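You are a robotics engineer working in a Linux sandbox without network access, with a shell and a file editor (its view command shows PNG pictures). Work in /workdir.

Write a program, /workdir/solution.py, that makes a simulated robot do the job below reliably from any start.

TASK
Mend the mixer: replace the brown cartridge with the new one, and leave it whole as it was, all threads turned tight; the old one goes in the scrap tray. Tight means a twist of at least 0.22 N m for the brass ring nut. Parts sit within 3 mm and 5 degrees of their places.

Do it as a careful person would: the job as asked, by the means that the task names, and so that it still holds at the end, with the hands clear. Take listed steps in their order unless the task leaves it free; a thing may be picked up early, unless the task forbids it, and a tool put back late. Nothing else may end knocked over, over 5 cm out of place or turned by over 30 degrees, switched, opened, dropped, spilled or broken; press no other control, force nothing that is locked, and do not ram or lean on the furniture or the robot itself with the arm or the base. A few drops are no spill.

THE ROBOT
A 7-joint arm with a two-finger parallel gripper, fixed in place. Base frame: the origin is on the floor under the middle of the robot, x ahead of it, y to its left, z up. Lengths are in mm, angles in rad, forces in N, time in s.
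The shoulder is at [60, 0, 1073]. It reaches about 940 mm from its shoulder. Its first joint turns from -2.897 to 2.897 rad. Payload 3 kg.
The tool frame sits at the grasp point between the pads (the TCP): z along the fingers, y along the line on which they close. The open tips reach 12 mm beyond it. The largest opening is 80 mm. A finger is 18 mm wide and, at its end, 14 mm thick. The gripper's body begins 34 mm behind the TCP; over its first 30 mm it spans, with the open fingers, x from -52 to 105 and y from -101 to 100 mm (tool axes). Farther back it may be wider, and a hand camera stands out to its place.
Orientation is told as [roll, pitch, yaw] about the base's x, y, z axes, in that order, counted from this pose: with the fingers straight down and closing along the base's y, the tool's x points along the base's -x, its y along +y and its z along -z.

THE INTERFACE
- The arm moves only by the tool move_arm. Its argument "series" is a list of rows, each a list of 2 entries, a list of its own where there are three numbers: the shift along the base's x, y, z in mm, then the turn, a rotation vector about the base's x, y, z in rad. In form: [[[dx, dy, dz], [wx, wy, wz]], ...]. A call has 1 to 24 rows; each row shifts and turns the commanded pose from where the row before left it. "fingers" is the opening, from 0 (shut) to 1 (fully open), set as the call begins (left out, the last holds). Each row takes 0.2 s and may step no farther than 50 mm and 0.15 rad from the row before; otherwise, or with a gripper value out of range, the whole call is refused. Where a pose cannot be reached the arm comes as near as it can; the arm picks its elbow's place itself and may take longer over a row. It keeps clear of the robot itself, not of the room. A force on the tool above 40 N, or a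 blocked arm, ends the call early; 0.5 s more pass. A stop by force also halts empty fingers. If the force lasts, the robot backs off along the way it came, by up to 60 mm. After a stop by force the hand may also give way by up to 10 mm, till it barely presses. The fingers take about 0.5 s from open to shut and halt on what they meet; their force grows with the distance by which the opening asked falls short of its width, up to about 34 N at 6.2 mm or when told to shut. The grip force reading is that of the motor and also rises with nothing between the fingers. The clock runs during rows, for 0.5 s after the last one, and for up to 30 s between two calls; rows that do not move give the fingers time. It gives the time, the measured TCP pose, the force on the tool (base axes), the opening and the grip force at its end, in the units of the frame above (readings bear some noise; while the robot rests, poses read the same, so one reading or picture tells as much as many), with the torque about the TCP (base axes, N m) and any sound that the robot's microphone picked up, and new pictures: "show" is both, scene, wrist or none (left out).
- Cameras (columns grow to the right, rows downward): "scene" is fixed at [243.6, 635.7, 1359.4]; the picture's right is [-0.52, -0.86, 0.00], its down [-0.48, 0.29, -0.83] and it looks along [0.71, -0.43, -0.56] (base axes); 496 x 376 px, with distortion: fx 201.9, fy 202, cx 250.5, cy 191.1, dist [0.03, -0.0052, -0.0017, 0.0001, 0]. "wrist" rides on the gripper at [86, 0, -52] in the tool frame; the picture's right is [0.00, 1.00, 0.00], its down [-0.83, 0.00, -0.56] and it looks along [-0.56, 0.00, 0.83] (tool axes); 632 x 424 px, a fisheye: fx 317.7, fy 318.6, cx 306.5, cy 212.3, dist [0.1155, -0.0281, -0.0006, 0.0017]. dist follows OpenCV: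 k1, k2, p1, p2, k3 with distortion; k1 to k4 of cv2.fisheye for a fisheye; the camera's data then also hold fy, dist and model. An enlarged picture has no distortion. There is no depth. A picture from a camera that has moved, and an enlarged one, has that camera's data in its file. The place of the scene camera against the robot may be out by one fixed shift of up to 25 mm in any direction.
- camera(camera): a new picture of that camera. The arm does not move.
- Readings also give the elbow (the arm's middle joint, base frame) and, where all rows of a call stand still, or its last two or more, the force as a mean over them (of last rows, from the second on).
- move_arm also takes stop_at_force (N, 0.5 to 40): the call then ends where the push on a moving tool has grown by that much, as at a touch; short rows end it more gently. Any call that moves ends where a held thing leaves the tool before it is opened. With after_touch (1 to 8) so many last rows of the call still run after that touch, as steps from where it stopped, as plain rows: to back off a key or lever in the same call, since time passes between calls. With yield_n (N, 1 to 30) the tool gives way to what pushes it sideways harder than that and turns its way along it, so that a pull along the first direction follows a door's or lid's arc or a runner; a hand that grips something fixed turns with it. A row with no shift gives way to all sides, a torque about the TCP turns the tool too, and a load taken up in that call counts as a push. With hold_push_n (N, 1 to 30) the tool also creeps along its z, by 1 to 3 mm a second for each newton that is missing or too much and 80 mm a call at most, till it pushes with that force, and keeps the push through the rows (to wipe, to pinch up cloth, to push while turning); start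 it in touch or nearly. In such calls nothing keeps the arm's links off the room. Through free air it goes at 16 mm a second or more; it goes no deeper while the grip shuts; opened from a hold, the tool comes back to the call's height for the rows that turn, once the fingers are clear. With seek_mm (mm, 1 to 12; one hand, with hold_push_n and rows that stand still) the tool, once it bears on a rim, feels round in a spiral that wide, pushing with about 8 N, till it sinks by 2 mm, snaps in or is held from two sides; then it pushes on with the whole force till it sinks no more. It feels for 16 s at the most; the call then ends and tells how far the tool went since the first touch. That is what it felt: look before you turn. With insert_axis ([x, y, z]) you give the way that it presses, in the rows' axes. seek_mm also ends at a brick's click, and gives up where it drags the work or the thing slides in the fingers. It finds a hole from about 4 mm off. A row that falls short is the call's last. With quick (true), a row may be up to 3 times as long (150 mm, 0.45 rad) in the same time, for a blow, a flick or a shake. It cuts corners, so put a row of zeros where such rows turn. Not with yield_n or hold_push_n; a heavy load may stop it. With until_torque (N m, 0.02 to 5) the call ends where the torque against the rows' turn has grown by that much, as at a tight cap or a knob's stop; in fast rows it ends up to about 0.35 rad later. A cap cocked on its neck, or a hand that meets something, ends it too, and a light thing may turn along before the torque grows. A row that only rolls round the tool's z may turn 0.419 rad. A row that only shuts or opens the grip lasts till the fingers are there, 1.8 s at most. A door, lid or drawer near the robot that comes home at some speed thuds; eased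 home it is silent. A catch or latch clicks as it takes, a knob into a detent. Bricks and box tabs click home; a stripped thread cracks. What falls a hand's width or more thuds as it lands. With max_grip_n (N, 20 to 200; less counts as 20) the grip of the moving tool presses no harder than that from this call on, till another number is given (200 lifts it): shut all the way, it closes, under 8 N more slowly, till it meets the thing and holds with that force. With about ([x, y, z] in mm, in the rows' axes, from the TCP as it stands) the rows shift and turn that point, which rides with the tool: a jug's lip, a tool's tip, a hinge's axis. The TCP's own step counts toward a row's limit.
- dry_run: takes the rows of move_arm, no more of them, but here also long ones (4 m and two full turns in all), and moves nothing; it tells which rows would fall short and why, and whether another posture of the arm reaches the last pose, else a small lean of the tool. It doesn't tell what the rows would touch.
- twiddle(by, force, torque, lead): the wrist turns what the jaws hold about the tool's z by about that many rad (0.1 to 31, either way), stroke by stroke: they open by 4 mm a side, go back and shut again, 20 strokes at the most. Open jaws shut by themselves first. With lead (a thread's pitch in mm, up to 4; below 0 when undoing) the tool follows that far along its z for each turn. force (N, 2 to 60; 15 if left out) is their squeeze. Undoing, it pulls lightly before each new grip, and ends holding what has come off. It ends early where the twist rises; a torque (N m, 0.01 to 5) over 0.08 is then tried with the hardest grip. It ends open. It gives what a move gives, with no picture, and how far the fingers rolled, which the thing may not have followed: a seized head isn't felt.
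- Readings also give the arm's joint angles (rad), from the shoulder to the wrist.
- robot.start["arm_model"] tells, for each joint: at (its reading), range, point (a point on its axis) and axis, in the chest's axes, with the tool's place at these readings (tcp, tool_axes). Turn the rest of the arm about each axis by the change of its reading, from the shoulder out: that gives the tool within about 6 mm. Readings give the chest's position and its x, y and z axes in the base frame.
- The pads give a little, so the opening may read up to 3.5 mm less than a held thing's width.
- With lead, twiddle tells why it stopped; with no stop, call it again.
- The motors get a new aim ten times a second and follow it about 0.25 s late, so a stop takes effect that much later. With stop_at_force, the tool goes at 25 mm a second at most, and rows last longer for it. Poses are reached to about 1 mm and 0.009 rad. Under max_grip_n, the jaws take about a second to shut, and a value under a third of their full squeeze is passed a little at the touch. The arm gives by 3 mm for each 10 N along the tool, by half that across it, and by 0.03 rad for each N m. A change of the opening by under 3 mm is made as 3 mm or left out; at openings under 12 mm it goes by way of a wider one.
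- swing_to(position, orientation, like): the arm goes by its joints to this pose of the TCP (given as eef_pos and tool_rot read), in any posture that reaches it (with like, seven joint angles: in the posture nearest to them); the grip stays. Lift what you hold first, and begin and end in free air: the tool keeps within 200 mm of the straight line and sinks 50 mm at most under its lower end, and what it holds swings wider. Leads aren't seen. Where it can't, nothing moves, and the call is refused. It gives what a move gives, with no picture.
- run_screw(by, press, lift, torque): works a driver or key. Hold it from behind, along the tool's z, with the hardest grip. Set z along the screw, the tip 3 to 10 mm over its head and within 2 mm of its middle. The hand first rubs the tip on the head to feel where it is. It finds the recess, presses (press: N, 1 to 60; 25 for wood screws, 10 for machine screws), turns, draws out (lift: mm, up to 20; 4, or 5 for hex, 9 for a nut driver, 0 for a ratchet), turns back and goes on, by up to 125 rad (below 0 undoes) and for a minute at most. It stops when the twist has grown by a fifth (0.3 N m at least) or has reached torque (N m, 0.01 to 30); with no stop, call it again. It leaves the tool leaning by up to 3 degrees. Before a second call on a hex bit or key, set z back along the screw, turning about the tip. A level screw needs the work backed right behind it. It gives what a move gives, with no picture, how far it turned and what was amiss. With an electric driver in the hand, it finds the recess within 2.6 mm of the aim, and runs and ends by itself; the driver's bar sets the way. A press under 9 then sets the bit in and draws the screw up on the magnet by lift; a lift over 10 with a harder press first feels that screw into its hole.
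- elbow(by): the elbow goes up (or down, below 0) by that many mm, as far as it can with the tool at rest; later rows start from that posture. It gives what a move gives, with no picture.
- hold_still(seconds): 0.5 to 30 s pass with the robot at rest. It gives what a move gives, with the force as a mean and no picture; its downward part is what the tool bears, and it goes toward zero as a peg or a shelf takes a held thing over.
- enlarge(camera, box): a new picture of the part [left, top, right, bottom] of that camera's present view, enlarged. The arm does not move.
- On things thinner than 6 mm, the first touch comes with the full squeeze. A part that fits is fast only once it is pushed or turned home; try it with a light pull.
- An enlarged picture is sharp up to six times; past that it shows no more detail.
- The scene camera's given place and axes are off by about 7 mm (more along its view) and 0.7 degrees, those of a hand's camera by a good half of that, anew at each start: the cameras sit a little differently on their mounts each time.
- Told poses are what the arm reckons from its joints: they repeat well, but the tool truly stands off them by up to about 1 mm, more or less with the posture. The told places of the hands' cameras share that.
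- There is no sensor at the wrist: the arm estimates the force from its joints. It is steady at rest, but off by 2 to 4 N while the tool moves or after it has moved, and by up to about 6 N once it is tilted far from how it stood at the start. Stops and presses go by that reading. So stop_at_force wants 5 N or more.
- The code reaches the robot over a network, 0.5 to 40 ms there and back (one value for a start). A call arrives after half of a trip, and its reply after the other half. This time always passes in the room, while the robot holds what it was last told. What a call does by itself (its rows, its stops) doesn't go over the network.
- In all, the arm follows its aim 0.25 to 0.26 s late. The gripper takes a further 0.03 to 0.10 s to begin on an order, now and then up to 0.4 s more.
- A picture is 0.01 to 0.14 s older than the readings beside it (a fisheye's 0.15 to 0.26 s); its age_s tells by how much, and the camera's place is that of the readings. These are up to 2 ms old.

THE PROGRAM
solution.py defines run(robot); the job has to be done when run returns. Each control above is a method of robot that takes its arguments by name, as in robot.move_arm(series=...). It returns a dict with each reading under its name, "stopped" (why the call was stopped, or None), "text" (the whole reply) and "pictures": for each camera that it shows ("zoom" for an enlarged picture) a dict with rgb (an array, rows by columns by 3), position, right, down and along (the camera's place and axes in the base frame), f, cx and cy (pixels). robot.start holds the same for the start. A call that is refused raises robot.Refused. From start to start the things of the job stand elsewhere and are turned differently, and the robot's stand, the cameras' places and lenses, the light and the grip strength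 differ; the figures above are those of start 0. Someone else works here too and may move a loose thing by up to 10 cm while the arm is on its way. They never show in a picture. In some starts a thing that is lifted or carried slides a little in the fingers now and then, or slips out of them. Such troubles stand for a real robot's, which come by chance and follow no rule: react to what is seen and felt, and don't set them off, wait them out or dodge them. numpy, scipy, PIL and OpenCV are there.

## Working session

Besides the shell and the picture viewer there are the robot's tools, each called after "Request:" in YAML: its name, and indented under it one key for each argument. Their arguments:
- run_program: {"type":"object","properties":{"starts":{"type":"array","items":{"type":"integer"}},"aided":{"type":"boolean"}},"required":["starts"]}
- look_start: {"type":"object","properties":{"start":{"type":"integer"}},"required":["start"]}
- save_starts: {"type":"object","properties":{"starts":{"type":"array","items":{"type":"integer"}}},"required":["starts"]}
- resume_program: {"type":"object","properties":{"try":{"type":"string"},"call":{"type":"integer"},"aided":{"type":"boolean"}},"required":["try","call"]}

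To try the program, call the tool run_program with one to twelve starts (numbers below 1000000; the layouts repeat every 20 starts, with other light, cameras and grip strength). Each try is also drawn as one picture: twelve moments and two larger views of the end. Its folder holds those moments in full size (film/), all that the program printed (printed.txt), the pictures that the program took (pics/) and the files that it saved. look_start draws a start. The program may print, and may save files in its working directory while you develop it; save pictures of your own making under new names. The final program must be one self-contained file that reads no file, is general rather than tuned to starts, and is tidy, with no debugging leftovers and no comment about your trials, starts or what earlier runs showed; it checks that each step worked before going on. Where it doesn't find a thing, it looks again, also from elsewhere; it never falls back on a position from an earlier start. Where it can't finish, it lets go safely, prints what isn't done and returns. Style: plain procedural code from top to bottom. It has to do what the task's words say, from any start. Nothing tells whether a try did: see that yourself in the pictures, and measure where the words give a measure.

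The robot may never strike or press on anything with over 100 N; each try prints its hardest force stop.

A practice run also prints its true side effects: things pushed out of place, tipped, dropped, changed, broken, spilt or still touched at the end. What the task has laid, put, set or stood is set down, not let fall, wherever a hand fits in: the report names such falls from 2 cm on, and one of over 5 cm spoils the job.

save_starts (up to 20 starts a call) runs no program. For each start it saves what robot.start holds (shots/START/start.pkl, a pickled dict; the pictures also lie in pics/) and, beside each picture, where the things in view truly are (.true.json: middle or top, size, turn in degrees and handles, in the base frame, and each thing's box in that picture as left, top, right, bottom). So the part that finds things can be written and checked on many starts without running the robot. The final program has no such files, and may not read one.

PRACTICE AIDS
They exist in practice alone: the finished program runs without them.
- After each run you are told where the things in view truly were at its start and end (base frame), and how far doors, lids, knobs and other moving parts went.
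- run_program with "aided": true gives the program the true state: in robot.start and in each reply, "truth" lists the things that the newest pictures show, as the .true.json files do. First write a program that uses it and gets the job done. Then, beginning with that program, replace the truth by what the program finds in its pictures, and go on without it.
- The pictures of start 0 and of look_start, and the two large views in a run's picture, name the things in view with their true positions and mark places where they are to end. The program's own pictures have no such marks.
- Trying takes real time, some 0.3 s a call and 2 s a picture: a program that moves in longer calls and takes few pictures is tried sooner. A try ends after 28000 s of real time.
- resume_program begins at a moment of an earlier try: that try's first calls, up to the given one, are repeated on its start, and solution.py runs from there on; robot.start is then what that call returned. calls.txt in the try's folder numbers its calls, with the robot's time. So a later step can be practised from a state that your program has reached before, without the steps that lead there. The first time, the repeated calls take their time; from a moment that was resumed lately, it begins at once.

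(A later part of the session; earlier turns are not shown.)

```bash
cd /workdir && ls && ls src dev runs && wc -l src/*.py && cat src/10_head.py src/20_arm.py
```

```text
dev
pics
runs
shots
solution.py
src
start0
dev:
ba.py
ba0.py
base.py
build.sh
ed.py
hl.sh
hs.sh
keep
key.py
lib.py
meas.py
mont.py
ov.py
refit.py
rz.py
show.py
slips.py
t1.py
t2.py
t_grips.py
t_inspect.py
t_inspect2.py
t_map.py
t_plan.py
t_score.py
tune.py
tv.py
wrap.py
x_drop.py
x_drop2.py
x_probe.py

runs:
002_start1
003_start10
004_start10
005_start10
006_start10
007_start10
008_start10
009_start10
010_start10
011_start10
012_start10
013_start10
014_start10
015_start10
016_start10
017_start10
018_start10
018_start14
018_start16
018_start4
019_start3
020_start3
021_start12
021_start14
021_start15
021_start3
022_start20
022_start21
022_start22
022_start23
022_start24
022_start25
022_start26
022_start27
023_start28
023_start29
023_start30
023_start31
023_start32
023_start33
023_start34
023_start35
023_start36
023_start37
023_start38
023_start39
024_start22
025_start0
026_start40
026_start41
026_start42
027_start43
027_start44
027_start45
027_start46
028_start47
028_start48
028_start49
028_start50
029_start47
029_start48
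029_start49
029_start50
030_start48
030_start50
030_start51
030_start52
030_start53
030_start54

src:
10_head.py
20_arm.py
25_camera.py
30_fit.py
40_survey.py
50_locate.py
60_work.py
   80 src/10_head.py
  129 src/20_arm.py
   77 src/25_camera.py
  158 src/30_fit.py
  178 src/40_survey.py
  379 src/50_locate.py
  297 src/60_work.py
 1298 total
"""Mend the mixer: take it apart, swap the cartridge, and put it together again.

Lengths are in mm and angles in rad. A pose is a 4 x 4 matrix. A part's frame lies in the
middle of its underside with z up and x towards the back of the mixer, so the cartridge's key
points along +x and the lever's handle along -x. The hand's frame lies at the TCP; with the
fingers down its z points up, and the camera looks along its x, the heading.
"""
from itertools import islice, product
from types import SimpleNamespace

import cv2
import numpy as np
from scipy import ndimage
from scipy.optimize import least_squares, minimize
from scipy.spatial import KDTree
from scipy.spatial.transform import Rotation

# profile: the turned outline as (radius, height); rims: its corners that show as edges, and
# inner_rims: those that show once it has fallen; lobes: number and relative depth of the flutes;
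# boxes, dots, handle (ends, half its flat width, radius of its edges): what is not round;
# symmetry: how often in a turn it is the same, 0 if round;
# seat: the underside above the bench when fitted; slack: how far above that it rests unpressed;
# grip, width: the TCP above the underside and the opening that holds it there;
# waists: such pairs for a leaning hand, the best first; falls: the (roll, pitch) at which it can lie;
# steady: the tilt from which it drops back upright.
UPSIDE_DOWN, ON_ITS_SIDE = (np.pi, 0), (np.pi / 2, 0)
CARTRIDGE = dict(
    profile=[(0, 0), (17.2, 0.6), (17.2, 5.6), (17.6, 5.6), (17.5, 30.4), (17.0, 31.4), (12.5, 31.4),
             (12.5, 46.0), (11.55, 47.1), (0, 47.1)],
    rims=[1, 3, 4, 5, 7, 8], inner_rims=[], symmetry=1,
    boxes=[((-4.8, -4.8, 47), (4.8, 4.8, 68.5)), ((17.4, -2.9, 1.5), (20, 2.9, 25.5))],
    seat=58, slack=16, grip=60, width=9.9, waists=[(24, 35.5), (62, 12), (72, 12)],
    falls=[ON_ITS_SIDE], steady=0.25)
PARTS = {
    "lever": dict(
        profile=[(0, 0), (20.1, 0.3), (20.5, 20.0), (20.4, 24.0), (12.0, 26.3), (0, 27.0)],
        rims=[1, 3], inner_rims=[], symmetry=1, colour="chrome", dots=[(0, 5, 27.2), (0, -5, 27.2)],
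        handle=((-20, 0, 22.3), (-76, 0, 28.7), (0, 8.5, 0), 2.5),
        seat=108, slack=4, grip=20, width=40.5, waists=[(height, 40.5) for height in (15, 6, 2, -1.5, 26)],
        falls=[(np.pi, 0.06), (1.51, -0.14), (-1.51, -0.14), (0, -0.35)], steady=0.7),
    "dome": dict(
        profile=[(24.5, 0.4), (26.3, 0.4), (26.55, 20.3), (20.4, 31.85), (17.8, 31.85), (24.5, 18.0)],
        rims=[1, 2, 3, 4], inner_rims=[0, 5], symmetry=0, colour="chrome",
        seat=74, slack=4, grip=19, width=51.3, waists=[(17, 51.3), (25, 51.3)],
        falls=[UPSIDE_DOWN, ON_ITS_SIDE, (2.06, 0)], steady=0.7),
    "ring": dict(
        profile=[(13.3, 0.5), (16.6, 0.5), (16.6, 10.1), (13.3, 10.6)],
        rims=[1, 2, 3], inner_rims=[0], lobes=(16, 0.025), symmetry=16, colour="red",
        seat=92, slack=2, grip=14, width=32.7, waists=[(13, 32.7)], falls=[ON_ITS_SIDE], steady=0.7),
    "nut": dict(
        profile=[(20.8, 0.7), (23.8, 0.7), (24.0, 16.0), (23.5, 16.7), (12.95, 16.7), (12.95, 13.5),
                 (20.8, 13.5)],
        rims=[1, 2, 3, 4], inner_rims=[0, 5], symmetry=0, colour="brass",
        seat=76, slack=7, grip=17.5, width=47.3, waists=[(16, 47.3), (23, 47.3)],
        falls=[UPSIDE_DOWN, ON_ITS_SIDE], steady=0.7),
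    "old cartridge": dict(CARTRIDGE, colour="brown"),
    "new cartridge": dict(CARTRIDGE, colour="blue"),
}
COVERS = ["lever", "dome", "ring", "nut"]
# The red and the blue dot on the lever and the four screws of the plate, in the mixer's frame.
LANDMARKS = np.array([(0, 5, 135.2), (0, -5, 135.2), (34, 50, 6), (34, -50, 6), (-34, 50, 6), (-34, -50, 6)])
# The mixer without its parts.
BODY = dict(profile=[(25, 6), (25, 76), (20, 84)])
SPOUT = dict(boxes=[((-108, -14, 25), (-20, 14, 57))])
PLATE_CORNER = (45, 60, 6)
PLATE = dict(boxes=[((-45, -60, 0), PLATE_CORNER)])
TRAY_HEIGHT, TRAY_FLOOR = 26, 4
LEAFLET_SLOPE = 0.65
THREAD_PITCH = 1.5
TIGHT = 0.5          # N m, with a margin over the 0.22 asked for
STROKE = 1.2         # the hand turns the nut from this far to one side to as far to the other
TRAVEL = 165         # height of the TCP above the bench at which hand and load clear everything
PLAY = 22            # the fingers open this much wider than what they take
LEANS = (-0.61, 0.91)   # between these the hand's body stays above its fingertips
FINGER = ((-12, 16), (0, 21), (12, 26))   # from this z of the hand up, a finger is so thick
PALM = ((-105, -101, 34), (52, 101, 300))
CELL = 4             # of the bench's map
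TRIES = 20


# ---------------------------------------------------------------- geometry

def pose(position, yaw=0.0, pitch=0.0, roll=0.0):
    result = np.eye(4)
    result[:3, :3] = Rotation.from_euler("xyz", [roll, pitch, yaw]).as_matrix()
    result[:3, 3] = position
    return result


def raised(frame, height):
    return pose([0, 0, height]) @ frame


def drawn_back(hand, distance):
    return hand @ pose([0, 0, distance])


def yaw_of(frame):
    return np.arctan2(frame[1, 0], frame[0, 0])


def levelled(frame):
    return pose(frame[:3, 3], yaw_of(frame))


def is_upright(frame):
    return frame[2, 2] > np.cos(0.1)


def wrap(angle, period=2 * np.pi):
    return (angle + period / 2) % period - period / 2


def transform(frame, points):
    return np.asarray(points, float) @ frame[:3, :3].T + frame[:3, 3]


def relative(frame, other):
    return np.linalg.inv(frame) @ other


def span(reach, step):
    return np.arange(-reach, reach + step / 2, step)


# ---------------------------------------------------------------- moving the arm

def hand_pose(reading):
    return pose(reading["eef_pos"], *reading["tool_rot"][::-1])


def reach_to(job, frame):
    """Level distance and bearing of a pose from the shoulder."""
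    x, y = frame[:2, 3] - job.shoulder[:2]
    return np.hypot(x, y), np.arctan2(y, x)


def wrist_turn(job, hand):
    """The heading against the arm's bearing, counted so that the last joint's stop lies at both ends."""
    return wrap(yaw_of(hand) - reach_to(job, hand)[1] - 0.78) + 0.78


def rows_between(job, start, target, step, turn):
    """The rows that take the hand straight from pose to pose by steps and turns of at most that size."""
    ends = []
    for hand in (start, target):
        roll, pitch, _ = Rotation.from_matrix(hand[:3, :3]).as_euler("xyz")
        ends.append(np.r_[hand[:3, 3], reach_to(job, hand)[1] + wrist_turn(job, hand), pitch, roll])
    change = ends[1] - ends[0]
    count = int(np.ceil(max(np.linalg.norm(change[:3]) / step, np.linalg.norm(change[3:]) / turn) - 1e-6))
    path = [pose(point[:3], *point[3:]) for point in np.linspace(*ends, count + 1)]
    return [[(b[:3, 3] - a[:3, 3]).tolist(), Rotation.from_matrix(b[:3, :3] @ a[:3, :3].T).as_rotvec().tolist()]
            for a, b in zip(path, path[1:])]


def can_reach(job, hand):
    above = raised(drawn_back(hand, 40), job.mixer[2, 3] + TRAVEL - drawn_back(hand, 40)[2, 3])
    path = job.aim, levelled(above), above, hand
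    rows = [row for start, end in zip(path, path[1:]) for row in rows_between(job, start, end, 100, 0.5)]
    return "would fall short" not in job.robot.dry_run(series=rows)


def move(job, target, step=45.0, turn=0.13, still=0, **options):
    """Take the hand straight to a pose and rest there for so many rows; tell whether it got there."""
    rows = rows_between(job, job.aim, target, step, turn)
    rows += [[[0, 0, 0], [0, 0, 0]]] * max(still, 1 - len(rows))
    for first in range(0, len(rows), 24):
        job.reading = job.robot.move_arm(series=rows[first:first + 24], **options)
        job.heard += job.reading["text"].partition("heard:")[2].split("\n")[0]
        if job.reading["stopped"] or "out of reach" in job.reading["text"]:
            job.aim = hand_pose(job.reading)
            if "left the tool" in (job.reading["stopped"] or ""):
                job.slipped_at = job.aim
            return False
    job.aim = target
    return True


def settle(job, target, **options):
    """Move through free air, come to rest, and go on from where the hand truly stands."""
    arrived = move(job, target, still=2, **options)
    job.aim = hand_pose(job.reading)
    return arrived and np.linalg.norm(job.aim[:3, 3] - target[:3, 3]) < 5


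def open_to(job, opening):
    move(job, job.aim, still=2, fingers=opening / 80)


def holds(job):
    return abs(job.reading["opening"] - job.width) < 2.8 and job.reading["gripper_force"] > 10


def rise(job, **options):
    """Go straight up to the travelling height."""
    height = job.mixer[2, 3] + TRAVEL - job.aim[2, 3]
    return height < 5 or move(job, raised(job.aim, height), step=20, **options)


def travel(job, hand, height=TRAVEL, **options):
    """Go over the top of everything, with the fingers down on the way, to stand above a pose of the hand."""
    rise(job)
    above = raised(hand, job.mixer[2, 3] + height - hand[2, 3])
    for end in (job.aim, above):
        if end[2, 2] < np.cos(0.25):
            move(job, levelled(end), step=35)
    return settle(job, above, step=35, **options)
```

```bash
cd /workdir && cat src/25_camera.py src/30_fit.py
```

```text
# ---------------------------------------------------------------- pictures

def camera_pose(picture):
    frame = np.eye(4)
    frame[:3] = np.transpose([picture["right"], picture["down"], picture["along"], picture["position"]])
    return frame


def fisheye_bend(picture, angle):
    return angle * np.polyval([*picture["dist"][::-1], 1], angle ** 2)


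def project(picture, points):
    """Pixels of base-frame points in a picture, and their depth along its view."""
    frame = picture["frame"]
    local = (np.asarray(points, float) - frame[:3, 3]) @ frame[:3, :3]
    depth = local[..., 2]
    if picture.get("model") == "fisheye":
        across = np.hypot(local[..., 0], local[..., 1]) + 1e-9
        flat = local[..., :2] * (fisheye_bend(picture, np.minimum(np.arctan2(across, depth), 1.5)) / across)[..., None]
    else:
        flat = local[..., :2] / np.maximum(depth, 1)[..., None]
    return flat * [picture["f"], picture.get("fy", picture["f"])] + [picture["cx"], picture["cy"]], depth


def ray(picture, pixel):
    """The base-frame direction in which a pixel looks."""
    flat = (pixel - [picture["cx"], picture["cy"]]) / [picture["f"], picture.get("fy", picture["f"])]
    if picture.get("model") == "fisheye":
        angles, bent = np.linspace(0, 1.5, 500), np.linalg.norm(flat) + 1e-9
        flat *= np.tan(np.interp(bent, fisheye_bend(picture, angles), angles)) / bent
    return picture["frame"][:3, :3] @ np.r_[flat, 1] / np.linalg.norm(np.r_[flat, 1])


def point_at_level(picture, pixel, level):
    eye, direction = picture["frame"][:3, 3], ray(picture, pixel)
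    return eye + direction * (level - eye[2]) / direction[2]


def look(job, point=None, radius=None):
    """A picture of the hand camera: its whole view, or enlarged to that radius about a point."""
    if point is None:
        picture = job.robot.camera(camera="wrist")["pictures"]["wrist"]
    else:
        view = dict(job.lens, frame=hand_pose(job.reading) @ job.camera_in_hand @ job.mount)
        size = np.array(view["rgb"].shape[1::-1])
        half = int(np.clip(radius * view["f"] / np.linalg.norm(point - view["frame"][:3, 3]), 20, size.min() / 2))
        middle = np.clip(project(view, point)[0], half, size - half).astype(int)
        picture = job.robot.enlarge(camera="wrist", box=np.r_[middle - half, middle + half].tolist())["pictures"]["zoom"]
    return dict(picture, frame=camera_pose(picture) @ job.mount, hand=hand_pose(job.reading))


def sample(image, pixels):
    """The image's values at an array of pixels with two leading axes; 0 outside it."""
    return cv2.remap(image, pixels.astype(np.float32), None, cv2.INTER_LINEAR)


def colour_mask(job, picture, colour):
    """1 where the picture has that colour, else 0."""
    image = cv2.GaussianBlur(picture["rgb"].astype(np.float32), (0, 0), 1.0) * job.white_balance
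    r, g, b = np.moveaxis(image / (image.sum(2, keepdims=True) + 30), 2, 0)
    return {"blue": b - r > 0.075,
            "red": r - g > 0.16,
            "green": g - np.maximum(r, b) > 0.07,
            "brass": (g - b > 0.11) & (r > g - 0.01) & (r - g < 0.16),
            "brown": (r - b > 0.04) & (r > g) & (r - g < 0.16) & (g - b < 0.16),
            "chrome": (abs(r - b) < 0.13) & (abs(r - g) < 0.08)}[colour].astype(np.uint8)


def blobs(mask, least):
    """The (column, row) pairs of each patch of a mask that has at least so many."""
    labels = ndimage.label(mask)[0]
    found = [np.argwhere(labels[rows, columns] == label)[:, ::-1] + [columns.start, rows.start]
             for label, (rows, columns) in enumerate(ndimage.find_objects(labels), 1)]
    return [patch for patch in found if len(patch) >= least]


# ---------------------------------------------------------------- fitting a part's edges to a picture

def box_bars(low, high):
    """The twelve edges of a box."""
    corners = np.array([[(low, high)[index >> axis & 1][axis] for axis in range(3)] for index in range(8)], float)
    return [(corners[index], corners[index | bit]) for index in range(8) for bit in (1, 2, 4) if not index & bit]


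def middle_of(part):
    return np.array([0, 0, max(height for _, height in part["profile"]) / 2])


def is_hidden(part, points, eye):
    """Which points of a part the part itself hides from the eye (both in its frame)."""
    solid = np.zeros((600, 300), np.uint8)
    cv2.fillPoly(solid, [np.round(np.array(part["profile"]) * 10 + [0, 20]).astype(np.int32)], 1)
    solid = cv2.erode(solid, np.ones((3, 3), np.uint8))
    sight = eye - points
    sight /= np.linalg.norm(sight, axis=1)[:, None]
    path = points[:, None] + sight[:, None] * np.r_[0.3, 0.6, np.arange(1, 70)][:, None]
    count, depth = part.get("lobes", (0, 0))
    radius = np.hypot(path[..., 0], path[..., 1])
    radius /= 1 - depth * np.cos(count * np.arctan2(path[..., 1], path[..., 0]))
    inside = sample(solid, np.stack([radius * 10, path[..., 2] * 10 + 20], -1)) > 0
    for low, high in part.get("boxes", []):
        inside |= np.all((path > low) & (path < high), axis=-1)
    return inside.any(axis=1)


def visible_edges(part, eye):
    """Points on the edges that the eye sees of a part, and a point a step along from each."""
    count, depth = part.get("lobes", (0, 0))
    curves, bars = [], [bar for box in part.get("boxes", []) for bar in box_bars(*box)]
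    for radius, height in np.array(part["profile"])[part["rims"]]:
        angles = np.linspace(0, 2 * np.pi, int(radius * 6), endpoint=False) + [[0], [0.01]]
        radii = radius * (1 - depth * np.cos(count * angles))
        curves.append(np.stack([radii * np.cos(angles), radii * np.sin(angles), 0 * angles + height], -1))
    for middle in part.get("dots", []):
        if eye[2] - middle[2] > 0.2 * np.hypot(*eye[:2]):
            angles = np.linspace(0, 2 * np.pi, 50, endpoint=False) + [[0], [0.01]]
            curves.append(middle + 2.5 * np.stack([np.cos(angles), np.sin(angles), 0 * angles], -1))
    if "handle" in part:
        root, tip, flat, rounding = map(np.array, part["handle"])
        outwards = np.cross(tip - root, eye - root)
        edge = flat * np.sign(outwards[1]) + rounding * outwards / np.linalg.norm(outwards)
        bars += [(root + edge, tip + edge), (root - edge, tip - edge), (tip - edge, tip + edge)]
    for (r0, z0), (r1, z1) in zip(part["profile"], part["profile"][1:]):
        if z1 - z0 > 3 and abs(r1 - r0) < 1 and np.hypot(*eye[:2]) > r0 + 5 and not count:
            for angle in np.arctan2(eye[1], eye[0]) + np.array([-1, 1]) * np.arccos(r0 / np.hypot(*eye[:2])):
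                c, s = np.cos(angle), np.sin(angle)
                bars.append(((r0 * c, r0 * s, z0 + 1), (r1 * c, r1 * s, z1 - 1)))
    for start, end in np.array(bars, float).reshape(-1, 2, 3):
        steps = np.linspace(0.08, 0.92, int(np.linalg.norm(end - start))) + [[0], [0.01]]
        curves.append(start + steps[..., None] * (end - start))
    edges = np.concatenate(curves, axis=1)
    return edges[:, ~is_hidden(part, edges[0], eye)]


def edge_lines(picture):
    """The picture's edges as thin lines; each pixel holds twice its edge's angle as a vector."""
    image = cv2.GaussianBlur(np.sqrt(picture["rgb"].astype(np.float32)), (0, 0), 1.2)
    dx, dy = cv2.Sobel(image, -1, 1, 0), cv2.Sobel(image, -1, 0, 1)
    xx, xy, yy = (dx * dx).sum(2), (dx * dy).sum(2), (dy * dy).sum(2)
    angle = 0.5 * np.arctan2(2 * xy, xx - yy)
    strength = np.sqrt(np.hypot(xx - yy, 2 * xy))
    strength /= np.median(strength) + 0.05
    scaled = np.minimum(strength, 300) * 100
    thin = cv2.Canny((scaled * np.cos(angle)).astype(np.int16), (scaled * np.sin(angle)).astype(np.int16),
                     200, 350, L2gradient=True) > 0
    weight = thin * strength / (strength + 3) * picture.get("heeded", 1)
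    return np.stack([weight * np.cos(2 * angle), weight * np.sin(2 * angle)], -1).astype(np.float32)


def blurred_lines(picture, lines, place, blur):
    """The lines widened by so many mm at the distance of a place."""
    sigma = max(blur * picture["f"] / project(picture, place[:3, 3])[1], 1.0)
    return cv2.GaussianBlur(lines, (0, 0), sigma) * sigma * 2.5


def edge_match(picture, field, edges, poses):
    """For each pose, how well the edges fall on like-directed lines of the picture (0 to 1)."""
    pixels = project(picture, edges[:, None] @ poses[:, :3, :3].transpose(0, 2, 1) + poses[:, None, :3, 3])[0]
    du, dv = np.moveaxis(pixels[1] - pixels[0], -1, 0)
    found = sample(field, pixels[0])
    agreement = (found[..., 0] * (dv * dv - du * du) - found[..., 1] * 2 * du * dv) / (du * du + dv * dv + 1e-12)
    return np.clip(agreement, -0.2, 1.1).mean(axis=1)


def grid(x=(0,), y=(0,), z=(0,), roll=(0,), pitch=(0,), yaw=(0,)):
    return np.stack(np.meshgrid(x, y, z, roll, pitch, yaw), -1).reshape(-1, 6).astype(float)


def fit_part(picture, part, guess, search, spread):
    """The pose near the guess at which the part's edges match the picture best, and the match.

    A change of pose is a shift along and a turn about level axes at the part's middle, headed
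    as the guess is. `search` lists the changes to begin from; `spread` tells how freely each of
    the six may vary, 0 for not at all.
    """
    spread = np.array(spread, float)
    free = spread > 0
    unit = np.array([1, 1, 1, 0.04, 0.04, 0.04])
    lines = edge_lines(picture)
    pivot = pose(transform(guess, middle_of(part)), yaw_of(guess))

    def poses_for(changes):
        moves = np.tile(np.eye(4), (len(changes), 1, 1))
        moves[:, :3, :3] = Rotation.from_euler("XYZ", changes[:, 3:]).as_matrix()
        moves[:, :3, 3] = changes[:, :3]
        return pivot @ moves @ relative(pivot, guess)

    def edges_for(change):
        return visible_edges(part, relative(poses_for(change[None])[0], picture["frame"])[:3, 3])

    def climb(change, field, blur):
        edges = edges_for(change)

        def loss(x):
            changes = np.tile(change, (1 + 2 * len(x), 1))
            changes[:, free] += (x + np.vstack([0 * x, np.eye(len(x)), -np.eye(len(x))]) / 5) * unit[free] * blur
            value = (0.1 * np.log1p((changes[:, free] / spread[free]) ** 2).sum(1)
                     - 10 * edge_match(picture, field, edges, poses_for(changes)))
            return value[0], (value[1:1 + len(x)] - value[1 + len(x):]) * 2.5

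        best = minimize(loss, np.zeros(free.sum()), jac=True, method="BFGS", options=dict(maxiter=25, gtol=0.01))
        moved = change.copy()
        moved[free] += best.x * unit[free] * blur
        return best.fun, moved

    field, matches = blurred_lines(picture, lines, guess, 0.8), np.zeros(len(search))
    for yaw in np.unique(search[:, 5]):
        edges, indices = edges_for(np.r_[0, 0, 0, 0, 0, yaw])[:, ::3], np.flatnonzero(search[:, 5] == yaw)
        for batch in np.array_split(indices, len(indices) // 1000 + 1):
            matches[batch] = edge_match(picture, field, edges, poses_for(search[batch]))
    starts = []
    for change in search[np.argsort(-matches)[:400]]:
        if len(starts) < 8 and all(np.linalg.norm((change - other) / unit) > 2.2 for other in starts):
            starts.append(change)
    for blur, keep in ((0.5, 5), (0.25, 3), (0.13, 1)):
        field = blurred_lines(picture, lines, guess, blur)
        climbed = sorted((climb(change, field, blur) for change in starts), key=lambda result: result[0])
        starts = [change for _, change in climbed[:keep]]
    best, edges = poses_for(np.array(starts)), edges_for(starts[0])
    pixels, depth = project(picture, transform(best[0], edges[0]))
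    distinct = np.unique(np.round(pixels * depth.mean() / picture["f"]), axis=0, return_index=True)[1]
    return best[0], edge_match(picture, blurred_lines(picture, lines, guess, 0.25), edges[:, distinct], best)[0]


def colour_share(job, picture, part, place):
    """How much of the part's outer surface, put at that place, shows the part's colour."""
    outline = np.array([corner for corner in part["profile"] if corner[0] > 0])
    rings = (outline[1:] + outline[:-1]) / 2
    angles = np.linspace(0, 2 * np.pi, 40, endpoint=False)
    points = np.array([(radius * np.cos(a), radius * np.sin(a), height) for radius, height in rings for a in angles])
    seen = points[~is_hidden(part, points, relative(place, picture["frame"])[:3, 3])]
    return sample(colour_mask(job, picture, part["colour"]), project(picture, transform(place, seen))[0][None]).mean()
```

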